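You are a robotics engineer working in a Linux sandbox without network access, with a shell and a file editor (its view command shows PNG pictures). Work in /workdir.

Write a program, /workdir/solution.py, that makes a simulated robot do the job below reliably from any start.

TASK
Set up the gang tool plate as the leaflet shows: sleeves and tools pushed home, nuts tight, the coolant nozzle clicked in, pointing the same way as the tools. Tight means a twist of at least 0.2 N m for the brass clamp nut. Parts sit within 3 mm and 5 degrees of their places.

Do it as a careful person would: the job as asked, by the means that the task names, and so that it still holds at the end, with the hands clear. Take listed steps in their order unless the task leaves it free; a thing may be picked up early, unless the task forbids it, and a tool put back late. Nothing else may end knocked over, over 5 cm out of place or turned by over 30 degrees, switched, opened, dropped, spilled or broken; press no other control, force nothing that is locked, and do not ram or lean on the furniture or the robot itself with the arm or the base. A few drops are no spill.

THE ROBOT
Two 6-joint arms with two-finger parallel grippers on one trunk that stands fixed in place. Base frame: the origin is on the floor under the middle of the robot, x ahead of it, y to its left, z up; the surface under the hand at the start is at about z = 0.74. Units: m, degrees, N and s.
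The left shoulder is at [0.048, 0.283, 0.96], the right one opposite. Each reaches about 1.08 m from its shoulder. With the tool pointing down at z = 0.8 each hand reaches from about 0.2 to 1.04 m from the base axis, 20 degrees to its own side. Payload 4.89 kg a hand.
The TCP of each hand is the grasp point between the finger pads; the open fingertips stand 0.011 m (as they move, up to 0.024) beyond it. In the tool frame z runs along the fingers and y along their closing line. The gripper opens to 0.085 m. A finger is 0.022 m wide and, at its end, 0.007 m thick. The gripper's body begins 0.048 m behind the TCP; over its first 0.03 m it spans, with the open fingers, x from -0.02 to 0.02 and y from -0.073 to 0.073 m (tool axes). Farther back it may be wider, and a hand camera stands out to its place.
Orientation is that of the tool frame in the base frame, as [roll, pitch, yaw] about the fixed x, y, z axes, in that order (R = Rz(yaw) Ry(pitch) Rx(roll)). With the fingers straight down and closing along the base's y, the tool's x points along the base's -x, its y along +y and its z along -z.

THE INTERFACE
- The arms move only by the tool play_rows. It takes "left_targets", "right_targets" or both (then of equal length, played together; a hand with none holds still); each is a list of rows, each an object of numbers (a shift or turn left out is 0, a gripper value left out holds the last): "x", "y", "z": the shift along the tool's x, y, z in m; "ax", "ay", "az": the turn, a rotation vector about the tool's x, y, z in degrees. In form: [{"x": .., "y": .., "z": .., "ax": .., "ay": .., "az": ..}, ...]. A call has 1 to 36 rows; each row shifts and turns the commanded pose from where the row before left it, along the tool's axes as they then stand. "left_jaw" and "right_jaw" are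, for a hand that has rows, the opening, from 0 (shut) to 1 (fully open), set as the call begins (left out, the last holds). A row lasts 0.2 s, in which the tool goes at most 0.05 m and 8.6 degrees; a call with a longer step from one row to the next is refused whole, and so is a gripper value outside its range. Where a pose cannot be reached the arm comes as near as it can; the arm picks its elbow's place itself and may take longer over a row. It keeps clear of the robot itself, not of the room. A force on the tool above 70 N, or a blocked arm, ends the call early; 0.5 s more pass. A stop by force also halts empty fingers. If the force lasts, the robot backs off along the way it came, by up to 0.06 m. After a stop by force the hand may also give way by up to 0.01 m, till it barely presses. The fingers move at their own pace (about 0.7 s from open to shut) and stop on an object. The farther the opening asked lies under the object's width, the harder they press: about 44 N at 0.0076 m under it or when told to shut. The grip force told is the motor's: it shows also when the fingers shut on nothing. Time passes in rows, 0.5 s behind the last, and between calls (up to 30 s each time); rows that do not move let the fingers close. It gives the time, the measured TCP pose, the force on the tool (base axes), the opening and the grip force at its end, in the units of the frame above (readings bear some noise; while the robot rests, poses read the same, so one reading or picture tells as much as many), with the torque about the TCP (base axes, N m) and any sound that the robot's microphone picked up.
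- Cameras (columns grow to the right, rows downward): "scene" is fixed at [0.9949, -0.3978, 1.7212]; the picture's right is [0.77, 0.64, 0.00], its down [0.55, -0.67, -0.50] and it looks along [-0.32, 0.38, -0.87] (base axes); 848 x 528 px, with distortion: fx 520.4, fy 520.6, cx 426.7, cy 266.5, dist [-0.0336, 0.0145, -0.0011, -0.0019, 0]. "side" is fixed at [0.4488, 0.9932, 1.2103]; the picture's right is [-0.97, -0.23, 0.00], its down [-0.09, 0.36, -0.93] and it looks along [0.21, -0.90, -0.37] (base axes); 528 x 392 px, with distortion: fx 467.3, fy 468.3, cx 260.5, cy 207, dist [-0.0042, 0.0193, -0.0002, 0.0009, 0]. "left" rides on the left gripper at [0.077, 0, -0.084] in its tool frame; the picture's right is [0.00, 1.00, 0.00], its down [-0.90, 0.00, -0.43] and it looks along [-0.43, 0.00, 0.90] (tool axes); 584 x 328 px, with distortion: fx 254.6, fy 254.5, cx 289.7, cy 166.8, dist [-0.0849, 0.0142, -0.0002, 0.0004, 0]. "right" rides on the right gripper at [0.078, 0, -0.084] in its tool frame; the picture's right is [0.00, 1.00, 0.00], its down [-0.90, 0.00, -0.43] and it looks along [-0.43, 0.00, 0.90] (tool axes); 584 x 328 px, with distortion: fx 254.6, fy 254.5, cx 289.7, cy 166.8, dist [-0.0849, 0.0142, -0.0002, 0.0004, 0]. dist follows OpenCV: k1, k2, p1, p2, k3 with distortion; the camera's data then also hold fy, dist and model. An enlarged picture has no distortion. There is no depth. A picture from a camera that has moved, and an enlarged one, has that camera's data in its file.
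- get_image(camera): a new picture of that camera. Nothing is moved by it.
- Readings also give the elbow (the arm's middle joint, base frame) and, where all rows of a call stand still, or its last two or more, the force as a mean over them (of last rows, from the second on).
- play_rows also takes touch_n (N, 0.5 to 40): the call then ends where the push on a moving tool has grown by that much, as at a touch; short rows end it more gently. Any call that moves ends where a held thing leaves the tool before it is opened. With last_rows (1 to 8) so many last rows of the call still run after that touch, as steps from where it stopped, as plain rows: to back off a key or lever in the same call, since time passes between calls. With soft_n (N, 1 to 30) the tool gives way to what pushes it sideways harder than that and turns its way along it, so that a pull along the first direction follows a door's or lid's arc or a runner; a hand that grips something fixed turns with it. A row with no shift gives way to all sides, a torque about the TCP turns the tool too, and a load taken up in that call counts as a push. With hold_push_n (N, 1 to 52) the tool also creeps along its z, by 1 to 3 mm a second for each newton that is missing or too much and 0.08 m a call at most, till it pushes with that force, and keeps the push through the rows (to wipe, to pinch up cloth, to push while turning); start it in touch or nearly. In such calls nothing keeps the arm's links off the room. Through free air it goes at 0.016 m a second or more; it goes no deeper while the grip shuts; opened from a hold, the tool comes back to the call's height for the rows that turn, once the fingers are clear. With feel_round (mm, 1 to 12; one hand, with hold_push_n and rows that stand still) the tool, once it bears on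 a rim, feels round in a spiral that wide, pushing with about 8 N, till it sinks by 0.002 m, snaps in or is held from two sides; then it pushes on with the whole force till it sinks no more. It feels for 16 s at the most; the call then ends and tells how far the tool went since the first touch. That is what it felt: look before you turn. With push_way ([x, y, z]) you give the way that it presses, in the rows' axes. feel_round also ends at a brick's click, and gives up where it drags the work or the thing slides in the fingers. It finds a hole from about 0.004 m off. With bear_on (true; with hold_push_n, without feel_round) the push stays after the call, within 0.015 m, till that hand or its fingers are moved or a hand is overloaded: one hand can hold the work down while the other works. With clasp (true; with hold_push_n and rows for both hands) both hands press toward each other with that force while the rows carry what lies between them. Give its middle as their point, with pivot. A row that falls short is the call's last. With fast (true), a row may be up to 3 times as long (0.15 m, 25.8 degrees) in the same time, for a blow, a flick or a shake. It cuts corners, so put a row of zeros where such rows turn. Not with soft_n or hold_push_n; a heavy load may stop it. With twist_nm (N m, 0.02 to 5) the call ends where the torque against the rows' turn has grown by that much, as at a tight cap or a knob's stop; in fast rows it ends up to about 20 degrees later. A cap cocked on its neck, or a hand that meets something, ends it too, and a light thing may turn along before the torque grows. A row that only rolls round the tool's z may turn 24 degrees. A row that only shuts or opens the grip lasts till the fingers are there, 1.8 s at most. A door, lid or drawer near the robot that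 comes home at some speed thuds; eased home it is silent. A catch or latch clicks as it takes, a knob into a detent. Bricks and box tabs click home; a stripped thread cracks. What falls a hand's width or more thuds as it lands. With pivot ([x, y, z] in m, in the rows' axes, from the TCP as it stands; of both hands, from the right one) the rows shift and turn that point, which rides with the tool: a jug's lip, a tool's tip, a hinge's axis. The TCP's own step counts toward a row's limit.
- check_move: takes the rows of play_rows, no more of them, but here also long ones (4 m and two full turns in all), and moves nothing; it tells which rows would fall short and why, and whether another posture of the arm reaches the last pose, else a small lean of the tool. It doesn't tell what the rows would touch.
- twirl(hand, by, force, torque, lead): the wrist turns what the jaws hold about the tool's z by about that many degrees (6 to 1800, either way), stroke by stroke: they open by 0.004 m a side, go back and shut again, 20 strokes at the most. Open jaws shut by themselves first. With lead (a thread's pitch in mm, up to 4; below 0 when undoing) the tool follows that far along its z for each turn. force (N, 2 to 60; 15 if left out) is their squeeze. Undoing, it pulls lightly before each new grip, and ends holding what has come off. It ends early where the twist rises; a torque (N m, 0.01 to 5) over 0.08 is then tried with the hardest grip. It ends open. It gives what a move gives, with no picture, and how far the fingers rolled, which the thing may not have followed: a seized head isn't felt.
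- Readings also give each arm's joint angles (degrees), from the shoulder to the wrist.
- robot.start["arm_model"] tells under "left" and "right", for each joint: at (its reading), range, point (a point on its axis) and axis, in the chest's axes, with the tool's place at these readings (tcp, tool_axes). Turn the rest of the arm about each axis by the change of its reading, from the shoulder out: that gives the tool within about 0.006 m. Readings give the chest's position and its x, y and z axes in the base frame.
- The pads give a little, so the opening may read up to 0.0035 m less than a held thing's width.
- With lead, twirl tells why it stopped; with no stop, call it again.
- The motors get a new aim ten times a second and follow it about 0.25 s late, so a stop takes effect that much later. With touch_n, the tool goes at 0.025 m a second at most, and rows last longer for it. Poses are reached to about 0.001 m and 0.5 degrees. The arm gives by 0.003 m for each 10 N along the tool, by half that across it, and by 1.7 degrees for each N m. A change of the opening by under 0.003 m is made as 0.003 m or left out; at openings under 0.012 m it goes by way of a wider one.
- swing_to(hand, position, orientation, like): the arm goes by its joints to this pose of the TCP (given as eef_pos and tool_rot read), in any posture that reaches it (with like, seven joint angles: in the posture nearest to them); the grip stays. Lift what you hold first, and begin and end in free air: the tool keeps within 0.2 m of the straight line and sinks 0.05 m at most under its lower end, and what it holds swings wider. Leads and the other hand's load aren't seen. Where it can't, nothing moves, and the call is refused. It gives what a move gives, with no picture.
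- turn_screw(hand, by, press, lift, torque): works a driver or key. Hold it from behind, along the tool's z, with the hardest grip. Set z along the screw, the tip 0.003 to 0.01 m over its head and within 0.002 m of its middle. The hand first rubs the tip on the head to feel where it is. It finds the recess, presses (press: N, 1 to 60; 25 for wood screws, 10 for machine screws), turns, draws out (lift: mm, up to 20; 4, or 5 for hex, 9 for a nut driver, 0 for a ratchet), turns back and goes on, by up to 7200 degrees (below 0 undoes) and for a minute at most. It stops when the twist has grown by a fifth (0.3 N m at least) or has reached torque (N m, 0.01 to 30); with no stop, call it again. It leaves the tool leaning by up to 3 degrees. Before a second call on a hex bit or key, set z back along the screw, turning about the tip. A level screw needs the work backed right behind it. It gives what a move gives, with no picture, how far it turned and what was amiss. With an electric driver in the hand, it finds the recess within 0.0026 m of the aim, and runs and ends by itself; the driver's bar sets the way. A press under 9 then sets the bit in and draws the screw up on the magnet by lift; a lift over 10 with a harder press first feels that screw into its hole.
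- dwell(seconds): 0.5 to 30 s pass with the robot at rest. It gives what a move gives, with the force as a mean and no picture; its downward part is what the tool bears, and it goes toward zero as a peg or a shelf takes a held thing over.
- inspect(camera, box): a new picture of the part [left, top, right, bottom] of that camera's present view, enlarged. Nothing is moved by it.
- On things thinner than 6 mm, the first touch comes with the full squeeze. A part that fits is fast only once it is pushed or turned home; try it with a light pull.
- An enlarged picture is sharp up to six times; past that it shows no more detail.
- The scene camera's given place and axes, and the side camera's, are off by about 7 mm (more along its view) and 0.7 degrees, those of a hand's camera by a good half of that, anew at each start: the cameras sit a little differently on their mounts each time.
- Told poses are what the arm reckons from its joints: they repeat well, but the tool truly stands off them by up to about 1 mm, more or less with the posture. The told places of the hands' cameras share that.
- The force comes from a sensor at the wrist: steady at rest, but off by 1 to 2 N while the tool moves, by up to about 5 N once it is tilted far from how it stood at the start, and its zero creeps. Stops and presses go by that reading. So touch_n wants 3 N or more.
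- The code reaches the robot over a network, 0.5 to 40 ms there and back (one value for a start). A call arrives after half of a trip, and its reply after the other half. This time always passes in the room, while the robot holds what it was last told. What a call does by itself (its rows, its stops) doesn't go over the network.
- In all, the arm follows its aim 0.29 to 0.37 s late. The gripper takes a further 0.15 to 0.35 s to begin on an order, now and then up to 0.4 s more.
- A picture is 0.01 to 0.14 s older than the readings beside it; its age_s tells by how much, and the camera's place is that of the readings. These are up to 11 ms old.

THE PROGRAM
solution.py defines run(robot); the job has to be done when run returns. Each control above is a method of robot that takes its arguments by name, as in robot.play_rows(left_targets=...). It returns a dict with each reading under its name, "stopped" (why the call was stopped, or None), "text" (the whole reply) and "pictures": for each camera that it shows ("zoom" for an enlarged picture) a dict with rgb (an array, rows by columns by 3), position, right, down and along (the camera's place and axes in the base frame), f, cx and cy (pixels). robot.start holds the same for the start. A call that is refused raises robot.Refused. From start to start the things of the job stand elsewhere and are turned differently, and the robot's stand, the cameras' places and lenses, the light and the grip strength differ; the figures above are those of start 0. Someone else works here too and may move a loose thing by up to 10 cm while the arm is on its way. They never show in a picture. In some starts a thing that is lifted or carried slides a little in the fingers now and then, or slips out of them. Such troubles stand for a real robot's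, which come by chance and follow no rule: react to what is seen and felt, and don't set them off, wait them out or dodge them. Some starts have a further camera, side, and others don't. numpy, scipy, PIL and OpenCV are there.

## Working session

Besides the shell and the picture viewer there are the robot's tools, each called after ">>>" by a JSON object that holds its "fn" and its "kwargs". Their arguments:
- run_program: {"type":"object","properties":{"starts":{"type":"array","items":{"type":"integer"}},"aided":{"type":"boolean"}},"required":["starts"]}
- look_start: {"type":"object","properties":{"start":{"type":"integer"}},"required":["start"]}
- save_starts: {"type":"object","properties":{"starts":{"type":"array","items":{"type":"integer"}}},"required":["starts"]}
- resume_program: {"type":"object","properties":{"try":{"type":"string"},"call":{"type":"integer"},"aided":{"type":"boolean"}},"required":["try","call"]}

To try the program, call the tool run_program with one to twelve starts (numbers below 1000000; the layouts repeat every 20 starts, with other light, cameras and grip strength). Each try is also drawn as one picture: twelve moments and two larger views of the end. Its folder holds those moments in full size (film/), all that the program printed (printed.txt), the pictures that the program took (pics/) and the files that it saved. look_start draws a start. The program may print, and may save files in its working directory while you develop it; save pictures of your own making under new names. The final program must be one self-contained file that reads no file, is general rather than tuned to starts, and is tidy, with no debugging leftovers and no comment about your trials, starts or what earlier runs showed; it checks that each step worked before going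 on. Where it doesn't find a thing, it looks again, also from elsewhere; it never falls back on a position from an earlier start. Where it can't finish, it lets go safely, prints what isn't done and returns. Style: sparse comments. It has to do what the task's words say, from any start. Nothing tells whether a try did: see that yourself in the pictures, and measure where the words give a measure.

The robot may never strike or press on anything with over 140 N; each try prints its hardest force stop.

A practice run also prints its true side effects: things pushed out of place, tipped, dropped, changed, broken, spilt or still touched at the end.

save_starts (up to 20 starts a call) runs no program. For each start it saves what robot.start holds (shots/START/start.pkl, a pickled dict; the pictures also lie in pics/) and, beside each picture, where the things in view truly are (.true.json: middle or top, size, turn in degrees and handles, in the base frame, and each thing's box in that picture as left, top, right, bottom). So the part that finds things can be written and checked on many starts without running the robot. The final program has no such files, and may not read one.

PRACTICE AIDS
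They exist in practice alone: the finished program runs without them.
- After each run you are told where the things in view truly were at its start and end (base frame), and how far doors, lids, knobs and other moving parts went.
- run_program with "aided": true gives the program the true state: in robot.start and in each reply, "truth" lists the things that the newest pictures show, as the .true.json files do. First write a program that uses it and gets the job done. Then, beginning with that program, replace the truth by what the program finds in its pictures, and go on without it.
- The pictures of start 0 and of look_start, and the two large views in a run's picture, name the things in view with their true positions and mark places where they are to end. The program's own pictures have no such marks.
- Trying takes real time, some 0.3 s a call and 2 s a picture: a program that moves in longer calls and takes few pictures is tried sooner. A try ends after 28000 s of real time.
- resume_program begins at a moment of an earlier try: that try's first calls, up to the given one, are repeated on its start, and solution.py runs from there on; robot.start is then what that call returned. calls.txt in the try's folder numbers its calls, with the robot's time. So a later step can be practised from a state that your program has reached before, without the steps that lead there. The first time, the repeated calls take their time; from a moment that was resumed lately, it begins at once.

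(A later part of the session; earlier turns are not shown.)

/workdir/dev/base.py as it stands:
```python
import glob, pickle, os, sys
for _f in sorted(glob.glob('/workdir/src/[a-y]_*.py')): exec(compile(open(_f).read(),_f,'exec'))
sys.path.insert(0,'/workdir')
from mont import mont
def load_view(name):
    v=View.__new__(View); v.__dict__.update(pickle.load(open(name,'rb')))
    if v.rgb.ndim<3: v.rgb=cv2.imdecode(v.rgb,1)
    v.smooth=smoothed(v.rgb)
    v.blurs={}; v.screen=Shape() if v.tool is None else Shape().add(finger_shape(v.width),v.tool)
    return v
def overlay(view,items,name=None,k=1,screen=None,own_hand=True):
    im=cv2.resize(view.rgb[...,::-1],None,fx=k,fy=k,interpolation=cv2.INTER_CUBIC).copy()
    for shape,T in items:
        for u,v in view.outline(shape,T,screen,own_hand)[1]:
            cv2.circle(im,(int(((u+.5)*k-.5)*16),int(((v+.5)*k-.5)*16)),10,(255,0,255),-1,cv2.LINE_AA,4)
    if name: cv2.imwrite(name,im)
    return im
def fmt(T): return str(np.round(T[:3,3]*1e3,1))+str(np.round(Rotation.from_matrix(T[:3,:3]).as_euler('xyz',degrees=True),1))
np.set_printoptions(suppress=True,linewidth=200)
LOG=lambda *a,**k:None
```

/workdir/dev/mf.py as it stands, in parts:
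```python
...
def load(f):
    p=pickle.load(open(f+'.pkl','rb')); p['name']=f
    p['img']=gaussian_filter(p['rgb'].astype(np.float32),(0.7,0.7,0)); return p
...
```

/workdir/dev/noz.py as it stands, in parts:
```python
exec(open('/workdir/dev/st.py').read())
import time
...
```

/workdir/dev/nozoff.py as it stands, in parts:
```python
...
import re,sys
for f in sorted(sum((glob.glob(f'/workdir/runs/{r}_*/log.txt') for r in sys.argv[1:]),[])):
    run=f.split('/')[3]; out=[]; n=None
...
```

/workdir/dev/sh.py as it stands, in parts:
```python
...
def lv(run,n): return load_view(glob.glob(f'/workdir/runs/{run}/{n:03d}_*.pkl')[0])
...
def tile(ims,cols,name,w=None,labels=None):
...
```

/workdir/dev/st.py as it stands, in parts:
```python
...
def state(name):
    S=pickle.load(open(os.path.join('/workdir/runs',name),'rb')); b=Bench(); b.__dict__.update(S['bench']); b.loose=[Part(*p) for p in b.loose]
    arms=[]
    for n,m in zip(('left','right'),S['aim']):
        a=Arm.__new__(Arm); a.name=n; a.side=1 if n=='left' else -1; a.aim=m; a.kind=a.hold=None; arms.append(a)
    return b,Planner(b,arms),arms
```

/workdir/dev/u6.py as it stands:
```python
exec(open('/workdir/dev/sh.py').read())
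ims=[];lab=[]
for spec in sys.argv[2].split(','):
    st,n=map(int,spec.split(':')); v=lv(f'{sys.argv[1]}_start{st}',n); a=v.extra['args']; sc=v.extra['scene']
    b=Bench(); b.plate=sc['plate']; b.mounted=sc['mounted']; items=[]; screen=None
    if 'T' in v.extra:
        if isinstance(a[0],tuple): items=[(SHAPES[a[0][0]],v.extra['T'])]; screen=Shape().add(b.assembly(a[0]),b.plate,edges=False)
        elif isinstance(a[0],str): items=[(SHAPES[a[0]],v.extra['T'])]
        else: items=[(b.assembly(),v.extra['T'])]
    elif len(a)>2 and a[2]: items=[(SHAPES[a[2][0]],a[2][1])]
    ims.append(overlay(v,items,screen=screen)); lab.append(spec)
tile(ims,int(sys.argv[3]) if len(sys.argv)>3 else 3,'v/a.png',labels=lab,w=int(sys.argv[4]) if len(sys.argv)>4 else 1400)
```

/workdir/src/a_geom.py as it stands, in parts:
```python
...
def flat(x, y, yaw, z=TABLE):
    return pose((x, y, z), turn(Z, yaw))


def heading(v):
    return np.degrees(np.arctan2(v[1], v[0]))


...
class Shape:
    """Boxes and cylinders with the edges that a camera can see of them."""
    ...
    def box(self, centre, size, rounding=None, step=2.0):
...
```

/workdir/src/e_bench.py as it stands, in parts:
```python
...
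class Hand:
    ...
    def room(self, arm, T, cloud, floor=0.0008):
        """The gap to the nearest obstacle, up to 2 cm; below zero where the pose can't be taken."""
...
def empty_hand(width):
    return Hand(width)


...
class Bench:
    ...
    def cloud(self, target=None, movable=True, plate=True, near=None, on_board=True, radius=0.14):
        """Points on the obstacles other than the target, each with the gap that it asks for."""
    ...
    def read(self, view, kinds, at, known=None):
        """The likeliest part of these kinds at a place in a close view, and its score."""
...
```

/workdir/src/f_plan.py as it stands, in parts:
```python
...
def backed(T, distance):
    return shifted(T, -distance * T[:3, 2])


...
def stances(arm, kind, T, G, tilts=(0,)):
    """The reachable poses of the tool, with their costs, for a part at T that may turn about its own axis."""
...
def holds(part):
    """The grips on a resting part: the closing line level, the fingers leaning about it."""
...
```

```bash
cd /workdir && cat src/d_colour.py; sed -n '175,355p' src/a_geom.py
```

```text
# ---------------------------------------------------------------- finding parts

# Each kind's coloured patch (mm): colour, middle, least and most half-width, how far the middle may be misjudged.
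PATCHES = {
    "nozzle": ("blue", (7, 0, 64), 3, 13, 16), "blue": ("blue", (0, 0, -7), 3, 15, 4),
    "red": ("red", (0, 0, -7), 3, 15, 4), "green": ("green", (0, 0, -7), 2.5, 15, 4),
    "sleeve": ("bronze", (0, 0, 6), 5, 20, 10), "nut": ("gold", (0, 0, 11), 4, 19, 6),
    "yellow": ("gold", (0, 0, -7), 4, 19, 4), "holder": ("dark", (0, 0, 20), 14, 48, 14),
}
PAINTED = {"nozzle": Shape(), "holder": HOLDER, "nut": NUT, "sleeve": SLEEVE,
           **{colour: Shape().rod((0, 0, -13.7), (0, 0, -0.3), 19.6) for colour in TOOLS}}
PAINTED["nozzle"].solids = [NOZZLE.solids[i] for i in (2, 4, 5, 6)]
SKINS = {kind: shape.points(0.003) for kind, shape in PAINTED.items()}
CORES = {kind: np.vstack([apply(F, grid((X, h[0] / 2, h[0] / 2), (Y, h[1] / 2, h[1] / 2), (Z, 0.7 * h[2], 0.003)))
                          for F, h, _ in shape.solids]) for kind, shape in SHAPES.items()}


class Part:
    def __init__(self, kind, T, floor=TABLE, cradled=False):
        self.kind, self.shape, self.T, self.floor, self.cradled = kind, SHAPES[kind], T, floor, cradled

    @property
    def middle(self):
        return apply(self.T, self.shape.hull().mean(0))

    @property
    def spins(self):
        """Whether it looks the same however it is turned on its support."""
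        return self.kind != "holder" and abs(self.T[2, 2]) > 0.9

    @property
    def guesses(self):
        """Its pose, and for a tool the reversed one, which looks much alike."""
        return [self.T] + [self.T @ END_FOR_END] * (self.kind in TOOLS)

    @property
    def slack(self):
        """How far it may be from its reckoned pose, given that it rests on something."""
        height, tilt = (0.4, 0.3) if self.cradled or self.kind in ("holder", "nut") else (0.8, 2.5)
        if self.kind == "nozzle":
            height, tilt = 0.03, 1.0
        return 10, 10, height, tilt, tilt, 0.01 if self.spins else 8


def painted_share(view, kind, T, screen=None, least=0.6):
    """How much of a part's coloured patch shows that colour; None if too little of it is in view."""
    P = apply(T, SKINS[kind][~SHAPES[kind].hides(apply(inv(T), view.eye), SKINS[kind], -0.0004)])
    uv = view.project(P)
    shown = view.inside(uv, 0) & (view.sample(uv, view.own_hand.astype(np.float32)) < 0.5)
    if screen is not None:
        shown &= ~screen.hides(view.eye, P, -0.0002)
    if shown.mean() < least:
        return None
    mask = widened(view.masks[PATCHES[kind][0]], int(np.ceil(0.0007 * view.f / np.linalg.norm(P[0] - view.eye))))
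    return view.sample(uv[shown], mask.astype(np.float32)).mean()


def blotches(view, mask, least, most, ground, blind):
    """Middles of the patches of a mask that have a part's size, lie on the ground and are in full view."""
    mask = cv2.morphologyEx(mask.astype(np.uint8), cv2.MORPH_CLOSE, np.ones((3, 3), np.uint8))
    count, labels, stats, centres = cv2.connectedComponentsWithStats(mask)
    depth = cv2.distanceTransform(mask, cv2.DIST_L2, 3)
    for k in range(1, count):
        at = view.on_level(centres[k], TABLE + 0.015)[0]
        if stats[k, 4] < 12 or not (0.28 < at[0] < 1.15 and abs(at[1]) < 0.82):
            continue
        patch, scale = labels == k, view.f * MM / ((at - view.eye) @ view.T[:3, 2])
        if not least <= depth[patch].max() / scale <= most or (patch & blind).any():
            continue
        if ground[widened(patch, int(min(12 * scale, 25))) & ~widened(patch, 3)].mean() > 0.35:
            weight = cv2.GaussianBlur(patch.astype(np.float32), (0, 0), 14 * scale)
            yield view.on_level(cv2.minMaxLoc(weight)[3], TABLE + 0.015)[0]


def filled_share(view, kind, T):
    """How much of a part's picture shows neither table nor wood."""
    uv = view.project(apply(T, CORES[kind]))
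    return (1 - view.sample(uv, view.bare))[view.inside(uv, 0)].sum() / len(uv)


def rated(view, part, screen):
    """A part fitted to the view from where it is thought to be, and a score for its edges and colours."""
    T, score = fit([view], part.shape, part.T, part.slack, screen=screen)
    score *= min(1.0, (painted_share(view, part.kind, T, screen, 0.4) or 0.0) / 0.5)
    return Part(part.kind, T, part.floor, part.cradled), score * min(1.0, filled_share(view, part.kind, T) / 0.85)


def polished(view, part, screen):
    """The best of the fits that start near the part's pose."""
    found = [rated(view, part, screen)]
    if found[0][1] < 0.8:
        centre, shifts = pose(part.middle), grid((X, 0.004, 0.001), (Y, 0.004, 0.001))
        for guess, yaw in itertools.product(part.guesses, [0] if part.spins else (0, -3, 3, -6, 6)):
            T = slide(view, part.shape, centre @ pose(R=turn(Z, yaw)) @ inv(centre) @ guess, shifts, 0.001, screen)[0]
            found.append(rated(view, Part(part.kind, T, part.floor, part.cradled), screen))
    return max(found, key=lambda fitted: fitted[1])


def recognise(view, kind, at, floors, screen=None):
    """The best reading of the patch near this place as a part of this kind, and its score."""
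    colour, patch, _, size, play = PATCHES[kind]
    shape, best = SHAPES[kind], (None, 0.0)
    uv, scale = view.project(at)[0], view.f * MM / np.linalg.norm(at - view.eye)
    near = cv2.circle(np.zeros(view.rgb.shape[:2], np.uint8), np.round(uv).astype(int).tolist(), int(14 * scale), 1, -1)
    uv = cv2.minMaxLoc(cv2.GaussianBlur(view.masks[colour].astype(np.float32), (0, 0), 0.4 * size * scale), near)[3]
    shifts = grid((X, play * MM, 0.002), (Y, play * MM, 0.002))
    ways = [(rest, floor, False) for rest in RESTS[kind] for floor in floors]
    if TABLE + BOARD in floors and kind in BORED:
        ways.insert(0, (CRADLE, TABLE, True))
    for rest, floor, cradled in ways:
        middle = apply(rest, np.array(patch) * MM)
        x, y, _ = view.on_level(uv, floor + middle[2])[0]
        tried = []
        for yaw in [0] if Part(kind, rest).spins else range(0, 360, 6):
            T, merit = slide(view, shape, flat(x, y, yaw, floor) @ shifted(rest, -middle * (1, 1, 0)), shifts, 0.002, screen)
            tried.append((T, merit * filled_share(view, kind, T)))
        tops = [tried[k] for k in range(len(tried)) if tried[k][1] >= max(tried[k - 1][1], tried[(k + 1) % len(tried)][1])]
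        fits = [rated(view, Part(kind, T, floor, cradled), screen) for T, _ in sorted(tops, key=lambda top: -top[1])[:6]]
        part, score = max(fits, key=lambda fitted: fitted[1])
        if 0.25 < score < 0.8:
            part, score = polished(view, part, screen)
        score *= 1.0 if rest is ways[0][0] else 0.82
        if score > best[1]:
            best = part, score
        if best[1] > 0.8 or cradled and best[1] > 0.56:
            break
    return best
        m = np.where(crease, n1 + n2, abs(d2) * n1 + abs(d1) * n2)
        P = P + rounding * (m / (np.linalg.norm(m, axis=1, keepdims=True) + 1e-12) - n1 - n2)
        front = ((d1 > 0) | (d2 > 0))[:, 0]
        P, T, outline = [P[front]], [T[front]], [~crease[front, 0]]
        for a, b, r1, r2 in self.sides:
            axis, length = unit(b - a), np.linalg.norm(b - a)
            w = eye - a - axis * ((eye - a) @ axis)
            k = r1 / (np.linalg.norm(w) + 1e-9)
            if k < 0.7:
                n = max(3, int(length / 0.0013))
                s = np.linspace(0.0015 / length, 1 - 0.0015 / length, n)[:, None]
                for side in (-1, 1):
                    out = unit(w) * k + side * np.cross(axis, unit(w)) * np.sqrt(1 - k * k)
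                    run = b - a + out * (r2 - r1)
                    P.append(a + out * r1 + s * run)
                    T.append(np.tile(unit(run), (n, 1)))
                    outline.append(np.ones(n, bool))
        P, T, outline = np.vstack(P), np.vstack(T), np.concatenate(outline)
        seen = ~self.hides(eye, P, -0.0006)
        return P[seen], T[seen], outline[seen]

    def distance(self, P):
        best = np.full(len(P), 1.0)
        for F, half, is_round in self.solids:
            q = abs((P - F[:3, 3]) @ F[:3, :3])
            if is_round:
                q = np.stack([np.hypot(q[:, 0], q[:, 1]) - half[0], q[:, 2] - half[2]], 1)
            else:
                q = q - half
            best = np.minimum(best, np.linalg.norm(np.maximum(q, 0), axis=1) + np.minimum(q.max(1), 0))
        return best

    def corners(self):
        """For each solid, points whose hull encloses it."""
        ring = np.array([level(a) * 1.04 + s * Z for a in range(0, 360, 30) for s in (-1, 1)])
        cube = np.array(list(itertools.product((-1, 1), repeat=3)))
        return [apply(F, (ring if is_round else cube) * half) for F, half, is_round in self.solids]

    def hull(self):
        return np.vstack(self.corners())

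    def points(self, step=0.007):
        """Points all over the surface."""
        cloud = []
        for F, half, is_round in self.solids:
            axes = [np.linspace(-1, 1, int(np.ceil(2 * h / step)) + 1) for h in half]
            G = np.stack(np.meshgrid(*axes), -1).reshape(-1, 3)
            G = G[abs(G).max(1) > 0.999]
            if is_round:
                G[:, :2] *= (abs(G[:, :2]).max(1) / (np.linalg.norm(G[:, :2], axis=1) + 1e-9))[:, None]
            cloud.append(apply(F, G * half))
        return np.vstack(cloud)


# Plate: x runs from T1 to the nozzle's port, the tools point along -y.
STUDS = [(-103 + 66 * i, -9) for i in range(4)]
PORT = (135, 12, 16)
PLATE = Shape().box((0, 0, 8), (310, 70, 16), 1.1, step=3).rim(PORT, Z, 8.4, 0.4, hole=True)
for _x, _y in STUDS:
    PLATE.rod((_x, _y, 16), (_x, _y, 69.5), 5.8).rim((_x, _y, 70.5), Z, 3.9).rod((_x, 11, 16), (_x, 11, 25), 5.8)

STUD_HOLE = (14, -9)
BORE = (-7, -20, 22)
HOLDER = Shape().box((0, 0, 20), (46, 40, 40), 0.8)
HOLDER.rim((*STUD_HOLE, 40), Z, 7.0, 0.5, hole=True).rim((*STUD_HOLE, 0), -Z, 7.0, 0.5, hole=True)
HOLDER.rim((14, 11, 0), -Z, 7.0, 0.5, hole=True)
HOLDER.rim(BORE, -Y, 16.2, 0.5, hole=True).rim((-7, 20, 22), Y, 16.2, 0.5, hole=True)

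# Sleeves and tools: the origin is at the shoulder, z is the way that they are pushed in.
SLEEVE = Shape().rod((0, 0, -12), (0, 0, 0), 24, (1.0, 1.0)).rod((0, 0, 0), (0, 0, 34), 15.8, (None, 1.2))
SLEEVE.rim((0, 0, -12), -Z, 10.0, 0.4, hole=True)


def tool_shape(*working_end):
    shape = Shape().rod((0, 0, -14), (0, 0, 0), 20, (1.0, 1.0)).rod((0, 0, 0), (0, 0, 30), 9.9, (None, 1.2))
    for start, end, d1, d2 in working_end:
        shape.rod((0, 0, -start), (0, 0, -end), d1, end_diameter=d2)
    return shape


TOOLS = {
    "red": tool_shape((14, 42, 8, 8), (42, 50, 14, 14)),
    "yellow": tool_shape((14, 36, 8, 8), (36, 42, 8, 3), (42, 47, 3, 3)),
    "blue": tool_shape((14, 67, 8, 8)),
    "green": tool_shape((14, 36, 8, 8), (36, 41, 15, 15), (41, 49, 15, 2)),
}
END_FOR_END = pose((0, 0, -0.014), turn(X, 180))
LEAFLET_ORDER = ("red", "yellow", "blue", "green")
BORED = ("sleeve", *TOOLS)          # these slide into a level bore

NUT = Shape().rod((0, 0, 5), (0, 0, 16), 24.8, (0.6, 1.0)).rod((0, 0, 0), (0, 0, 5), 14, (0.6, None))
NUT.rim((0, 0, 16), Z, 6.4, 0.8, hole=True).rim((0, 0, 0), -Z, 6.4, 0.8, hole=True)

# Nozzle: the origin is under the brass body, z is up the body, the jet points along x.
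JET = (49.2, 0, 74.6)
NOZZLE = Shape().rod((0, 0, 0), (0, 0, 30), 20, (0.6, 1.5)).rod((0, 0, 0), (0, 0, -9), 7.9, (None, 1.2))
NOZZLE.rod((0, 0, 30), (0, 0, 46), 9.6).rod((34, 0, 77.2), JET, 12.2, (None, 0.3), 4)
for _a, _b in (((0, 46), (3.5, 65)), ((3.5, 65), (13.5, 76)), ((13.5, 76), (34, 78))):
    NOZZLE.rod((_a[0], 0, _a[1]), (_b[0], 0, _b[1]), 13, outline=False)

SHAPES = {"plate": PLATE, "holder": HOLDER, "sleeve": SLEEVE, "nut": NUT, "nozzle": NOZZLE, **TOOLS}
CLOUDS = {kind: shape.points(0.005) for kind, shape in SHAPES.items()}

# Easel: the origin is the middle of the leaflet's lower edge, x points behind it.
LEAFLET = Shape().box((75, 0, 148.5), (150, 426, 297))
for _a, _b, _n in (((213, 0), (213, 297), Y), ((-213, 0), (-213, 297), -Y),
                   ((-213, 0), (213, 0), -Z), ((-213, 297), (213, 297), Z)):
    LEAFLET.line((0, *_a), (0, *_b), -X, _n, step=6)
EASEL = Shape().add(LEAFLET, pose(R=turn(Y, 26)))


def seat(kind, station=0, holder=None):
    """Where a part ends up, in the plate's frame; holder is where that station's holder sits."""
    if kind == "nozzle":
        return pose(np.array(PORT) * MM, turn(Z, -90))
    x, y = STUDS[station]
    if kind == "nut":
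        return pose(np.array([x, y, 56]) * MM)
    if holder is None or kind == "holder":
        holder = pose(np.array([x - STUD_HOLE[0], y - STUD_HOLE[1], 16]) * MM)
    if kind == "holder":
        return holder
    sleeve = holder @ pose(np.array(BORE) * MM, turn(X, -90) @ turn(Z, 90))
    return sleeve if kind == "sleeve" else sleeve @ pose((0, 0, -0.012))


def lying(height, dip=0.0):
    return pose((0, 0, height), turn(Y, 90 + dip))


# The ways in which a part can lie on a level support, the usual one first.
RESTS = {
    "holder": [pose((0, 0, h), R) @ pose((0, 0, -0.02)) for R, h in (
        (np.eye(3), 0.02), (turn(X, 90), 0.02), (turn(X, -90), 0.02),
        (turn(Y, 90), 0.023), (turn(Y, -90), 0.023), (turn(Y, 180), 0.02))],
    "nut": [pose(), lying(0.0124), pose((0, 0, 0.016), turn(Y, 180))],
    "sleeve": [lying(0.0119, 6.9), pose((0, 0, 0.012)), pose((0, 0, 0.034), turn(Y, 180))],
    "nozzle": [lying(0.01) @ pose(R=turn(Z, roll)) for roll in (82, -82)],
    **{colour: [lying(0.01)] for colour in TOOLS},
}
CRADLE = lying(0.03)
BOARD = 0.01


# ---------------------------------------------------------------- the hand's shape

OPEN = 0.085


def fingertip(width):
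    """How far the fingertips stand beyond the TCP at this opening."""
    return 0.011 + np.sqrt(0.0575 ** 2 - (width / 2 - 0.0055) ** 2) - 0.044


def finger_shape(width):
    w, tip = width / MM / 2, fingertip(width) / MM
    shape = Shape()
    for s in (-1, 1):
        shape.box((0, s * (w + 3.5), tip - 20), (22, 7, 36)).box((0, s * (w + 3.5), tip - 2), (15, 7, 4))
        shape.box((0, s * (w + 10), tip - 23), (16, 7, 34))
        shape.box((0, s * (w + 17), tip - 49), (28, 34, 22))
    return shape


def hand_shape(width):
    shape = finger_shape(width).box((0, 0, -66), (40, 146, 36)).box((-45, 0, -106), (26, 40, 50))
    return shape.rod((0, 0, -78), (0, 0, -200), 86).box((80, 0, -102), (44, 34, 44))


def pad_shape(width):
    """The finger pads' edges, for finding the camera's place on the hand."""
    w, tip = width / MM / 2, fingertip(width) / MM
    shape = Shape()
    for s in (-1, 1):
        y0, y1 = s * w, s * (w + 6.6)
        shape.line((-11, y0, tip - 7), (-11, y0, tip - 34), -X, -s * Y, step=1)
        shape.line((-5, y0, tip), (5, y0, tip), Z, -s * Y, step=1)
        shape.line((11, y1, tip - 7), (11, y1, tip - 30), X, s * Y, step=1)
        shape.line((11, y0 + s, tip), (11, y1 - s, tip), X, Z, 5.0, step=0.5)
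        shape.line((11, y0 + 2.5 * s, tip - 37.5), (11, y1 - s, tip - 37.5), X, -Z, step=0.4)
    return shape
```

View /workdir/runs/025_start56/film.png

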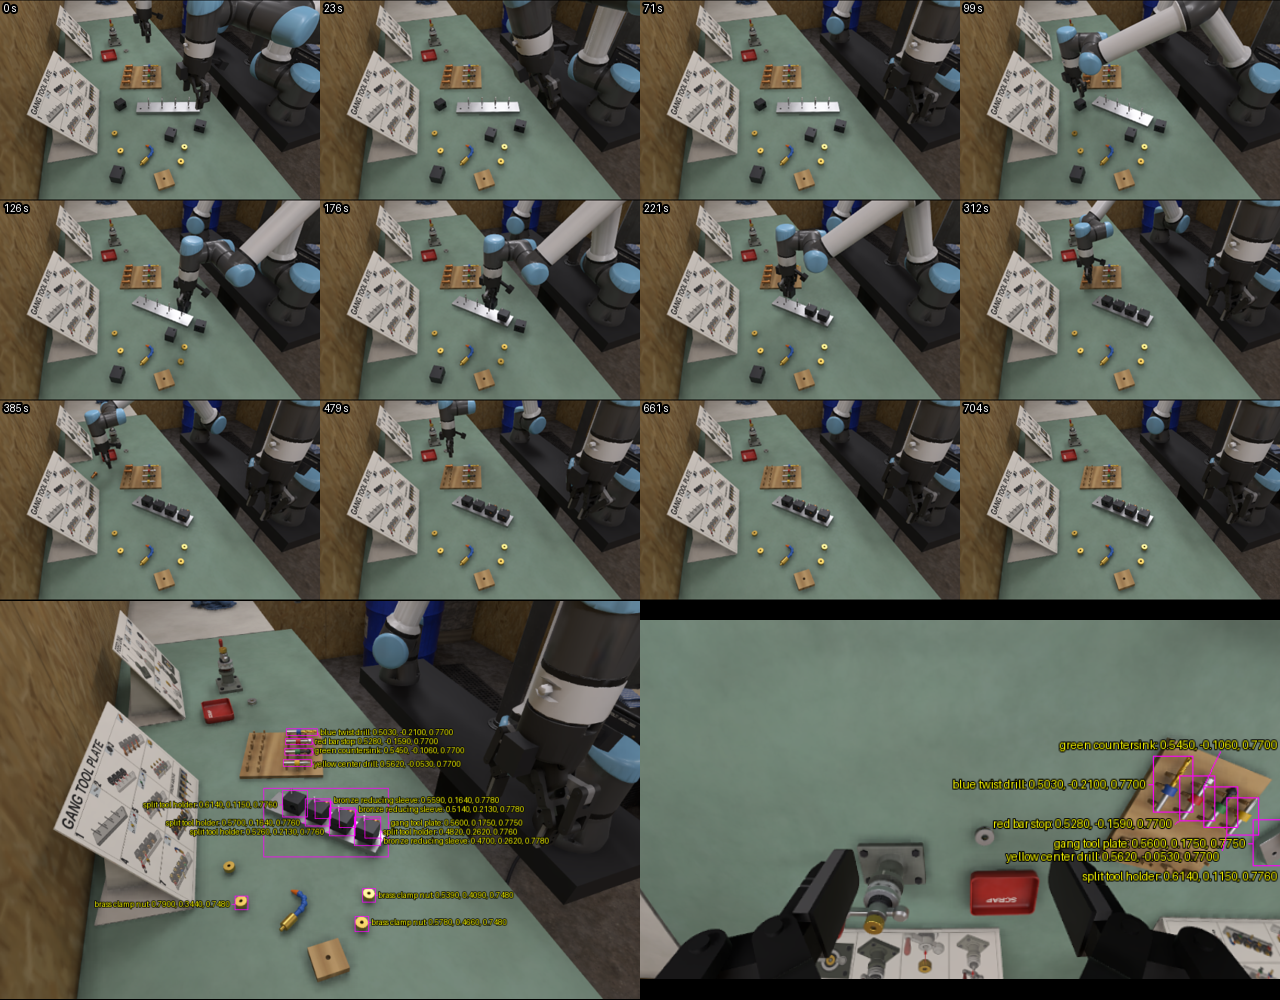

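```bash
cd /workdir && cat dev/sh.py dev/st.py; python dev/u6.py 025 41:65,41:70,41:86,41:99,41:199,41:104 3 1400; grep -E "identify \['sleeve" runs/025_start56/log.txt | tail -4 | cut -c1-150; ls runs/025_start56/state* | tail -12 | xargs -n1 basename | tr '\n' ' '
```

```text
exec(open('/workdir/dev/base.py').read())
def lv(run,n): return load_view(glob.glob(f'/workdir/runs/{run}/{n:03d}_*.pkl')[0])
def crop(v,at,r=30,k=5,items=()):
    im=overlay(v,items,k=k); uv=v.project(at)[0]; x,y=int(uv[0]*k),int(uv[1]*k); R=r*k
    im=cv2.copyMakeBorder(im,R,R,R,R,0); return im[max(0,y):max(0,y)+2*R,max(0,x):max(0,x)+2*R]
def tile(ims,cols,name,w=None,labels=None):
    H=max(i.shape[0] for i in ims); W=max(i.shape[1] for i in ims); out=[]
    for j,i in enumerate(ims):
        i=cv2.copyMakeBorder(i,0,H-i.shape[0],0,W-i.shape[1],0).copy()
        if labels: cv2.putText(i,str(labels[j]),(4,16),0,0.55,(0,255,255),2)
        out.append(i)
    while len(out)%cols: out.append(np.zeros_like(out[0]))
    im=np.vstack([np.hstack(out[i:i+cols]) for i in range(0,len(out),cols)])
    if w: im=cv2.resize(im,(w,int(im.shape[0]*w/im.shape[1])),interpolation=cv2.INTER_AREA)
    cv2.imwrite(name,im)
def hsv(v):
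    rgb=v.smooth+1; ratio = rgb / rgb[..., 1:2]
    green = (ratio[..., 0] < 0.94) & (ratio[..., 0] > 0.68) & (abs(ratio[..., 2] - 0.9) < 0.1) & (rgb[..., 1] > 70)
    table = np.median(rgb[green], axis=0) if green.mean() > 0.03 else np.array([108.0, 128.0, 114.0])
    return cv2.cvtColor((rgb * (np.array([0.84, 1.0, 0.89]) / table)).astype(np.float32),cv2.COLOR_RGB2HSV)
exec(open('/workdir/dev/sh.py').read())
def state(name):
    S=pickle.load(open(os.path.join('/workdir/runs',name),'rb')); b=Bench(); b.__dict__.update(S['bench']); b.loose=[Part(*p) for p in b.loose]
    arms=[]
    for n,m in zip(('left','right'),S['aim']):
        a=Arm.__new__(Arm); a.name=n; a.side=1 if n=='left' else -1; a.aim=m; a.kind=a.hold=None; arms.append(a)
    return b,Planner(b,arms),arms
064 c230 t366 identify ['sleeve'] [ 0.662 -0.142  0.77 ] sleeve[ 656.3 -141.5  769.8][-179.8   89.7  163.1]C 0.761
067 c252 t392 identify ['sleeve'] [ 0.994 -0.165  0.755] sleeve[1001.9 -163.6  751.7][180.   81.1  11.3]0.74 0.833
070 c257 t402 identify ['sleeve'] [ 0.645 -0.196  0.77 ] sleeve[ 640.2 -194.5  769.7][-178.8   89.7  164. ]C 0.718
077 c300 t479 identify ['sleeve'] [ 0.628 -0.249  0.77 ] sleeve[ 622.8 -247.2  769.8][-178.6   89.8  164.1]C 0.718
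state_367.pkl state_369.pkl state_373.pkl state_377.pkl state_405.pkl state_407.pkl state_411.pkl state_415.pkl state_443.pkl state_445.pkl state_60.pkl state_75.pkl 
```

View /workdir/v/a.png

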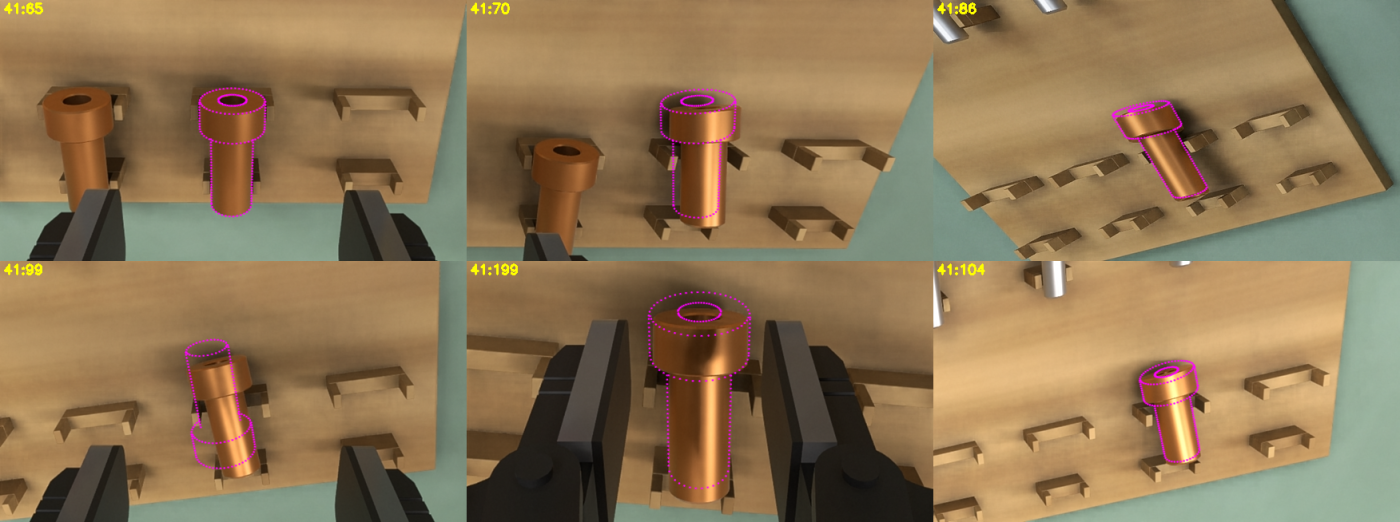

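```bash
cd /workdir && cat > dev/drops.py <<'E'
exec(open('/workdir/dev/st.py').read())
import re
for run in sorted(sum([glob.glob(f'/workdir/runs/{r}_*') for r in sys.argv[1:]],[])):
    L=open(run+'/log.txt').read().split('\n')
    for i,l in enumerate(L):
        m=re.search(r"c(\d+) t\d+ trouble \('(\w+)', \d\) the (\w+) (has slipped|hasn't come down)",l)
        if m:
            S=pickle.load(open(f'{run}/state_{m[1]}.pkl','rb'))
            k=[j for j in (0,1) if S['load'][j][0]]
            if not k: continue
            T=S['aim'][k[0]]@S['load'][k[0]][1][0]
            nxt=[re.search(r"\] (\w+\[.*)",x)[1] for x in L[i:i+14] if 'identify' in x and f"'{m[3]}'" in x][:2]
            print(run[-11:],m[1],m[3],(T[:3,3]*1e3).round(),round(heading(T[:3,2])),'->',' | '.join(re.sub(r'\s+',' ',x) for x in nxt))
E
python dev/drops.py 021 025; grep -E "^ *(254|255) " runs/025_start41/calls.txt | cut -c1-300;  grep -E "^ *(246) " runs/025_start56/calls.txt | cut -c1-300; head -3 runs/025_start56/calls.txt
cat > /tmp/t.py <<'E'
exec(open('/workdir/dev/st.py').read())
b,p,arms=state('025_start56/state_445.pkl')
part=[x for x in b.loose if x.kind=='sleeve'][0]; print(part.T.round(3),[ (T[:3,3].round(3),heading(T[:3,0])) for T in b.easels])
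c=b.cloud(part,near=part.middle); w=c[c[:,3]==0.01]; print('wall',w[abs(w[:,1]+0.16)<0.03][:,0].min())
for h in holds(part):
  for a in arms[1:]:
    st=stances(a,'sleeve',part.T,h.G)
    for cost,T in st:
        hand=empty_hand(round(h.width+0.006,3))
        print(a.name,round(h.cost,2),T[:3,2].round(2),T[:3,0].round(2),[round(hand.room(a,backed(T,d),c[c[:,3]==pad]),4) for pad in (0,0.008,0.01) for d in (0,0.075)])
E
python /tmp/t.py
```

```text
021_start24 228 sleeve [ 540. -175.  834.] 0 -> sleeve[ 817.3 -162.9 769.9][-179.7 89.7 -173.2]C 0.837 | sleeve[ 818.8 -162.5 769.8][-179.9 89.5 -173.5]C 0.799
021_start24 284 sleeve [ 665. -400.  834.] 0 -> sleeve[ 830.9 -275.2 769.8][-178.7 89.7 -172. ]C 0.794
021_start29 271 sleeve [ 595. -246.  835.] 5 -> sleeve[ 681.9 -439.8 769.8][ 179.4 89.2 -169.4]C 0.825
021_start29 335 sleeve [ 790. -374.  796.] 0 -> sleeve[ 787.4 -373.8 751.6][ 180. 82. -179.9]0.74 0.825 | sleeve[ 788.5 -374.1 751.3][-179.5 81.8 -179.2]0.74 0.791
021_start29 792 nozzle [802. 323. 833.] -95 -> nozzle[718.9 266.1 750. ][ 90.6 7.9 118.3]0.74 0.827 | nozzle[718.2 266.3 750. ][ 90.9 7.9 117.7]0.74 0.831
025_start41 255 sleeve [ 870. -216.  828.] 14 -> sleeve[ 897.4 -324.3 769.8][ 178.6 89.7 -167.2]C 0.787 | sleeve[ 852.3 -228.8 769.9][ 0.4 90. 27.3]C 0.315
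025_start43 691 nut [915. 219. 822.] 136 -> nut[928.3 268.1 739.9][-0. 0. -0.]0.74 0.832 | nut[929.7 268.4 739.8][-0. -0. -0.]0.74 0.861
025_start46 255 sleeve [ 762. -170.  835.] 18 -> sleeve[ 765.2 -173.9 770. ][ 179.9 89.9 -162.2]C 0.889 | sleeve[ 766.4 -174.4 769.9][ 180. 89.6 -162.1]C 0.827
025_start46 348 sleeve [ 801. -280.  782.] 18 -> sleeve[ 803. -280.4 762.4][ 179.7 84.5 -162.9]0.75 0.554 | sleeve[ 801.9 -280.3 769.8][-179.9 89.7 -161.8]C 0.83
025_start50 308 sleeve [813.  -0. 806.] 0 -> sleeve[809.9 -0.4 751.4][179.4 82.3 179. ]0.74 0.789 | sleeve[809.2 -0.4 751.2][179.4 82.1 179.4]0.74 0.836
025_start50 330 sleeve [809.  -1. 800.] 0 -> sleeve[797.9 -3.3 751.3][ 179.4 81.9 -180. ]0.74 0.75 | sleeve[800. -3.6 751.2][ 179.4 82.2 -179.9]0.74 0.754
025_start50 760 nut [914. 268. 767.] 175 -> nut[910.3 264.5 739.9][0. 0. 0.]0.74 0.902 | nut[911.6 264.6 739.7][ 0. -0. 0.]0.74 0.878
025_start50 872 nut [494. -75. 779.] -180 -> nut[489.1 -78. 739.8][ 0. -0. -0.]0.74 0.753 | nut[490.3 -77.7 739.6][ 0. -0.1 -0. ]0.74 0.835
025_start54 218 sleeve [ 764. -176.  834.] 0 -> sleeve[ 787.3 -175.1 774.1][-180. 0.1 -180. ]0.74 0.196 | sleeve[ 699.2 -330.7 769.7][179.7 89.7 170. ]C 0.769
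025_start54 240 sleeve [ 764. -175.  791.] 0 -> sleeve[ 772. -173. 751.8][-179.7 85.9 -165.5]0.74 0.604 | sleeve[ 827.9 -177.1 752. ][179.1 82.3 -2.4]0.74 0.704
025_start54 323 sleeve [ 690. -386.  834.] -10 -> sleeve[ 676.6 -379.6 769.9][-0.8 89.9 -7.5]C 0.699 | sleeve[ 680.7 -441.5 769.8][179.6 89.6 170.1]C 0.716
025_start56 246 sleeve [ 764. -201.  806.] 0 -> sleeve[1001.9 -163.6 751.7][180. 81.1 11.3]0.74 0.833 | sleeve[ 640.2 -194.5 769.7][-178.8 89.7 164. ]C 0.718
025_start57 186 sleeve [ 757. -261.  794.] 0 -> sleeve[ 755. -260.7 769.8][-179.3 89.7 -179.2]C 0.789 | sleeve[ 755.5 -261.1 769.7][-179.1 89.5 -179.2]C 0.696
025_start57 357 red [ 556. -373.  832.] 0 -> red[ 533.4 -300.4 770. ][ -0.2 90. -169.1]C 0.442 | red[ 555.8 -279.6 770. ][ 0.1 90. 9.6]C 0.627
025_start57 909 nozzle [794. 330. 834.] -16 -> nozzle[813.1 209.2 750. ][-91.1 8. 2.2]0.74 0.781 | nozzle[815.2 208.5 750. ][-90.6 7.8 2.9]0.74 0.908
254 407.1 s play_rows
255 409.9 s play_rows
246 385.5 s play_rows
1 3.0 s play_rows
2 4.4 s play_rows
3 6.1 s play_rows
[[ 0.151  0.195 -0.969  1.002]
 [ 0.03  -0.981 -0.193 -0.164]
 [-0.988  0.    -0.154  0.752]
 [ 0.     0.     0.     1.   ]] [(array([0.861, 0.121, 0.74 ]), np.float64(-5.985354675479344)), (array([ 0.856, -0.662,  0.74 ]), np.float64(-2.7562628877614554))]
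wall 1.1287014207601853
right 1.35 [ 0.49  0.1  -0.87] [-0.85 -0.17 -0.5 ] [np.float64(0.02), np.float64(0.02), np.float64(-0.0165), np.float64(-0.009), np.float64(0.02), np.float64(0.02)]
right 1.72 [ 0.69  0.14 -0.71] [-0.69 -0.14 -0.71] [np.float64(0.02), np.float64(0.02), np.float64(-0.0119), np.float64(0.0004), np.float64(0.02), np.float64(0.02)]
```

```bash
cd /workdir && sed -n '95,257p' src/b_vision.py
```

```text
        return self.f * C[:, :2] / np.maximum(C[:, 2:], 1e-3) + self.centre

    def on_level(self, uv, z):
        uv = np.atleast_2d(uv)
        d = np.c_[(uv - self.centre) / self.f, np.ones(len(uv))] @ self.T[:3, :3].T
        return self.eye + d * ((z - self.eye[2]) / np.minimum(d[:, 2:], -1e-3))

    def inside(self, uv, margin=3):
        return ((uv >= margin) & (uv <= self.size - 1 - margin)).all(-1)

    def sample(self, uv, image=None):
        uv = np.asarray(uv, np.float32)
        grid = uv.reshape(len(uv), -1, 2)
        values = cv2.remap(self.smooth if image is None else image, grid, None, cv2.INTER_LINEAR,
                           borderMode=cv2.BORDER_REPLICATE)
        return values.reshape(uv.shape[:-1] + values.shape[2:])

    def covered(self, shape, T, grow=0):
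        """The pixels that a shape covers."""
        mask = np.zeros(self.rgb.shape[:2], np.uint8)
        for corners in shape.corners():
            P = apply(T, corners)
            P = P[(P - self.eye) @ self.T[:3, 2] > 0.01]
            if len(P) > 2:
                cv2.fillConvexPoly(mask, cv2.convexHull(np.round(self.project(P)).astype(np.int32)), 1)
        return widened(mask, grow)

    def outline(self, shape, T, screen=None, own_hand=True):
        """The shape's visible edge points: in the room, in the picture, their normals and weights."""
        P, tangent, outer = shape.visible(apply(inv(T), self.eye))
        P, tangent = apply(T, P), tangent @ T[:3, :3].T
        uv = self.project(P)
        keep = self.inside(uv)
        if own_hand:
            keep &= ~self.screen.hides(self.eye, P, 0.0004)
        if screen is not None:
            keep &= ~screen.hides(self.eye, P, -0.0003)
        P, uv = P[keep], uv[keep]
        t = self.project(P + 1e-4 * tangent[keep]) - uv
        length = np.linalg.norm(t, axis=1) + 1e-9
        face_on = np.minimum(1, length * np.linalg.norm(P - self.eye, axis=1) / (1e-4 * self.f))
        return P, uv, np.c_[-t[:, 1], t[:, 0]] / length[:, None], np.where(outer[keep], 1.0, 0.5) * face_on

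    def steps(self, uv, normal, offsets):
        """How sharply the colour changes across each edge point, at these offsets from it."""
        along = np.c_[normal[:, 1], -normal[:, 0]]
        at = uv[:, None] + offsets[None, :, None] * normal[:, None]
        change = sum(self.sample(at + k * along[:, None] + 0.7 * normal[:, None])
                     - self.sample(at + k * along[:, None] - 0.7 * normal[:, None]) for k in (-1.5, 0, 1.5))
        return np.linalg.norm(change, axis=-1) / 3

    def match(self, uv, normal, reach):
        """The offset from each point to the likeliest edge, and how clear that edge is (0 to 1)."""
        offsets = np.arange(-np.ceil(reach) - 0.5, np.ceil(reach) + 0.6, 0.5)
        g = self.steps(uv, normal, offsets)
        peak = (g[:, 1:-1] >= g[:, 2:]) & (g[:, 1:-1] > g[:, :-2])
        merit = peak * np.minimum(g[:, 1:-1], 40) * np.exp(-(offsets[1:-1] / reach) ** 2)
        i, k = np.arange(len(g)), merit.argmax(1) + 1
        a, b, c = g[i, k - 1], g[i, k], g[i, k + 1]
        offset = offsets[k] + np.clip(0.25 * (a - c) / np.minimum(a - 2 * b + c, -1e-6), -0.3, 0.3)
        return offset, np.clip((b - 3) / 8, 0, 1) * peak.any(1)

    def slopes(self, P, normal):
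        """How the picture of each point moves along its normal as the point moves in the room."""
        C = (P - self.eye) @ self.T[:3, :3]
        g = np.c_[normal, -(normal * C[:, :2]).sum(1) / C[:, 2]] * (self.f / C[:, 2:])
        return g @ self.T[:3, :3].T


def edge_terms(view, shape, T, reach, screen=None, own_hand=True):
    """Points, slopes, offsets and weights of the shape's edges in one view; reach is in metres."""
    P, uv, normal, weight = view.outline(shape, T, screen, own_hand)
    if len(P) < 3:
        return np.zeros((0, 3)), np.zeros((0, 3)), np.zeros(0), np.zeros(0), 0.0, 0.0
    scale = view.f / np.linalg.norm(P - view.eye, axis=1).mean()
    pixels = max(2.0, reach * scale)
    offset, clear = view.match(uv, normal, pixels)
    agree = (weight * clear * (abs(offset) < max(1.0, 0.0003 * scale))).sum()
    return (P, view.slopes(P, normal), offset, weight * clear / (1 + (offset / (0.3 * pixels)) ** 2) ** 2,
            agree, weight.sum())


def nudged(T, step):
    return pose(T[:3, 3] + step[:3], Rotation.from_rotvec(step[3:]).as_matrix() @ T[:3, :3])


def difference(A, B):
    return np.r_[A[:3, 3] - B[:3, 3], Rotation.from_matrix(A[:3, :3] @ B[:3, :3].T).as_rotvec()]


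def stiffness(slack, frame=None):
    """The weight of a prior, from its slack: mm along and degrees about the frame's axes."""
    R = np.kron(np.eye(2), np.eye(3) if frame is None else frame)
    return R @ np.diag(np.r_[np.array(slack[:3]) * MM, np.radians(slack[3:])] ** -2.0) @ R.T


def fit(views, shape, T, slack, frame=None, reach=0.003, screen=None, prior=None, own_hand=True):
    """Moves a shape onto the edges in the views; gives its pose and the share of edges that agree."""
    prior, K = T if prior is None else prior, stiffness(slack, frame)
    agree = total = 0.0
    for r in np.r_[np.geomspace(reach, 0.0005, 6), 0.0005, 0.0005]:
        H, b, agree, total = K.copy(), K @ difference(prior, T), 0.0, 0.0
        for view in views:
            P, g, offset, weight, a, n = edge_terms(view, shape, T, r, screen, own_hand)
            J = np.c_[g, np.cross(P - T[:3, 3], g)]
            H += J.T @ (J * weight[:, None])
            b += J.T @ (offset * weight)
            agree, total = agree + a, total + n
        T = nudged(T, np.linalg.solve(H, b))
    return T, agree / max(total, 15)


def grid(*spans):
    """All shifts made of steps along the given (direction, radius, step)."""
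    shifts = np.zeros((1, 3))
    for direction, radius, step in spans:
        ticks = np.arange(-round(radius / step), round(radius / step) + 1) * step
        shifts = (shifts[:, None] + ticks[None, :, None] * direction).reshape(-1, 3)
    return shifts


def slide(view, shape, T, shifts, step, screen=None, own_hand=True):
    """The shift of a shape that lays it best on the picture's edges, and how well it does."""
    P, uv, normal, weight = view.outline(shape, T, screen, own_hand)
    if len(P) < 8:
        return T, 0.0
    keep = slice(None, None, len(P) // 120 + 1)
    P, normal, weight = P[keep], normal[keep], weight[keep]
    span = max(1.0, 0.7 * step * view.f / np.linalg.norm(P.mean(0) - view.eye))
    blur = view.blurred(0.7 * span)
    at = view.project((P[None] + shifts[:, None]).reshape(-1, 3)).reshape(len(shifts), -1, 2)
    g = np.linalg.norm(view.sample(at + span * normal, blur) - view.sample(at - span * normal, blur), axis=-1)
    merit = np.sqrt(np.minimum(g, 60)) @ weight / weight.sum()
    return shifted(T, shifts[merit.argmax()]), merit.max()


def calibrate(views):
    """The camera's true place on the hand, from views of the finger pads; None if they aren't made out."""
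    marks = []
    for view in views:
        view.T, shape, R = view.told, pad_shape(view.width), view.told[:3, :3]
        shifts = grid((R[:, 0], 0.011, 0.001), (R[:, 1], 0.011, 0.001), (R[:, 2], 0.014, 0.002))
        T = slide(view, shape, view.tool, shifts, 0.001, own_hand=False)[0]
        T, score = fit([view], shape, T, (3, 3, 3, 0.5, 0.5, 0.5), reach=0.001, own_hand=False)
        if score > 0.75:
            P, uv, normal, weight = view.outline(shape, T, None, False)
            offset, clear = view.match(uv, normal, 2.0)
            marks.append((view, apply(view.tool @ inv(T), P), uv + offset[:, None] * normal, normal,
                          weight * clear / (1 + offset ** 2) ** 2))
    if len(marks) < 2:
        return None
    K, correction = stiffness((4, 4, 4, 0.4, 0.4, 0.4)), np.eye(4)
    for spread in (60, 20, 5, 2, 1, 1):
        H, b = K.copy(), K @ difference(np.eye(4), correction)
        for view, P, uv, normal, weight in marks:
            view.T, R = view.told @ correction, view.told[:3, :3]
            g, offset = view.slopes(P, normal), ((uv - view.project(P)) * normal).sum(1)
            weight = weight / (1 + (offset / spread) ** 2)
            J = np.c_[-g @ R, -np.cross(P - view.eye, g) @ R]
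            H += J.T @ (J * weight[:, None])
            b += J.T @ (offset * weight)
        correction = nudged(correction, np.linalg.solve(H, b))
    return correction
```

```bash
cd /workdir && grep -E "identify \['(red|yellow|blue|green)'\]|near (red|yellow|blue|green)" runs/025_start48/log.txt | tail -8 | cut -c1-130; cat > /tmp/t.py <<'E'
exec(open('/workdir/dev/st.py').read())
def posts(spec):
    s=Shape()
    for z,d in spec:
        s.box((z,0,10+(20-d/2)/2),(4,d+9,20-d/2))
        for k in (-1,1): s.box((z,k*(d/2+2.5),(30-d/2+27)/2),(4,4,d/2-3))
    return s
ims=[]
S=posts([(-6,24),(22,16)])
for n in (99,199,86):
    v=lv('025_start41',n); ims.append(overlay(v,[(S,flat(x,y,14.3)) for x,y in ((.8835,-.2701),(.8974,-.3243),(.8558,-.1615))]))
tile(ims,3,'v/a.png',w=1750)
E
python /tmp/t.py
```

```text
082 c309 t498 identify ['red'] [ 0.589 -0.211  0.77 ] red[ 596.5 -212.   770. ][  0.1  89.9 -10. ]C 0.686
083 c313 t501 near red 0.759 [0.3 0.3 0.1][0.  0.  0.1]
089 c343 t560 identify ['yellow'] [ 0.608 -0.101  0.77 ] yellow[ 616.  -101.7  770. ][ 0.9 89.9 -8.9]C 0.775
090 c347 t563 near yellow 0.792 [0.2 0.3 0.1][ 0.  0. -0.]
096 c387 t635 identify ['blue'] [ 0.579 -0.266  0.77 ] blue[ 587.6 -267.3  769.9][ 0.5 89.8 -9.3]C 0.671
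097 c391 t638 near blue 0.686 [ 0.7 -0.1  0. ][-0.  -0.  -0.2]
103 c425 t707 identify ['green'] [ 0.599 -0.156  0.77 ] green[ 606.6 -156.8  770. ][ 1.7 89.9 -8. ]C 0.648
104 c429 t710 near green 0.743 [0.2 0.  0. ][ 0.   0.  -0.4]
```

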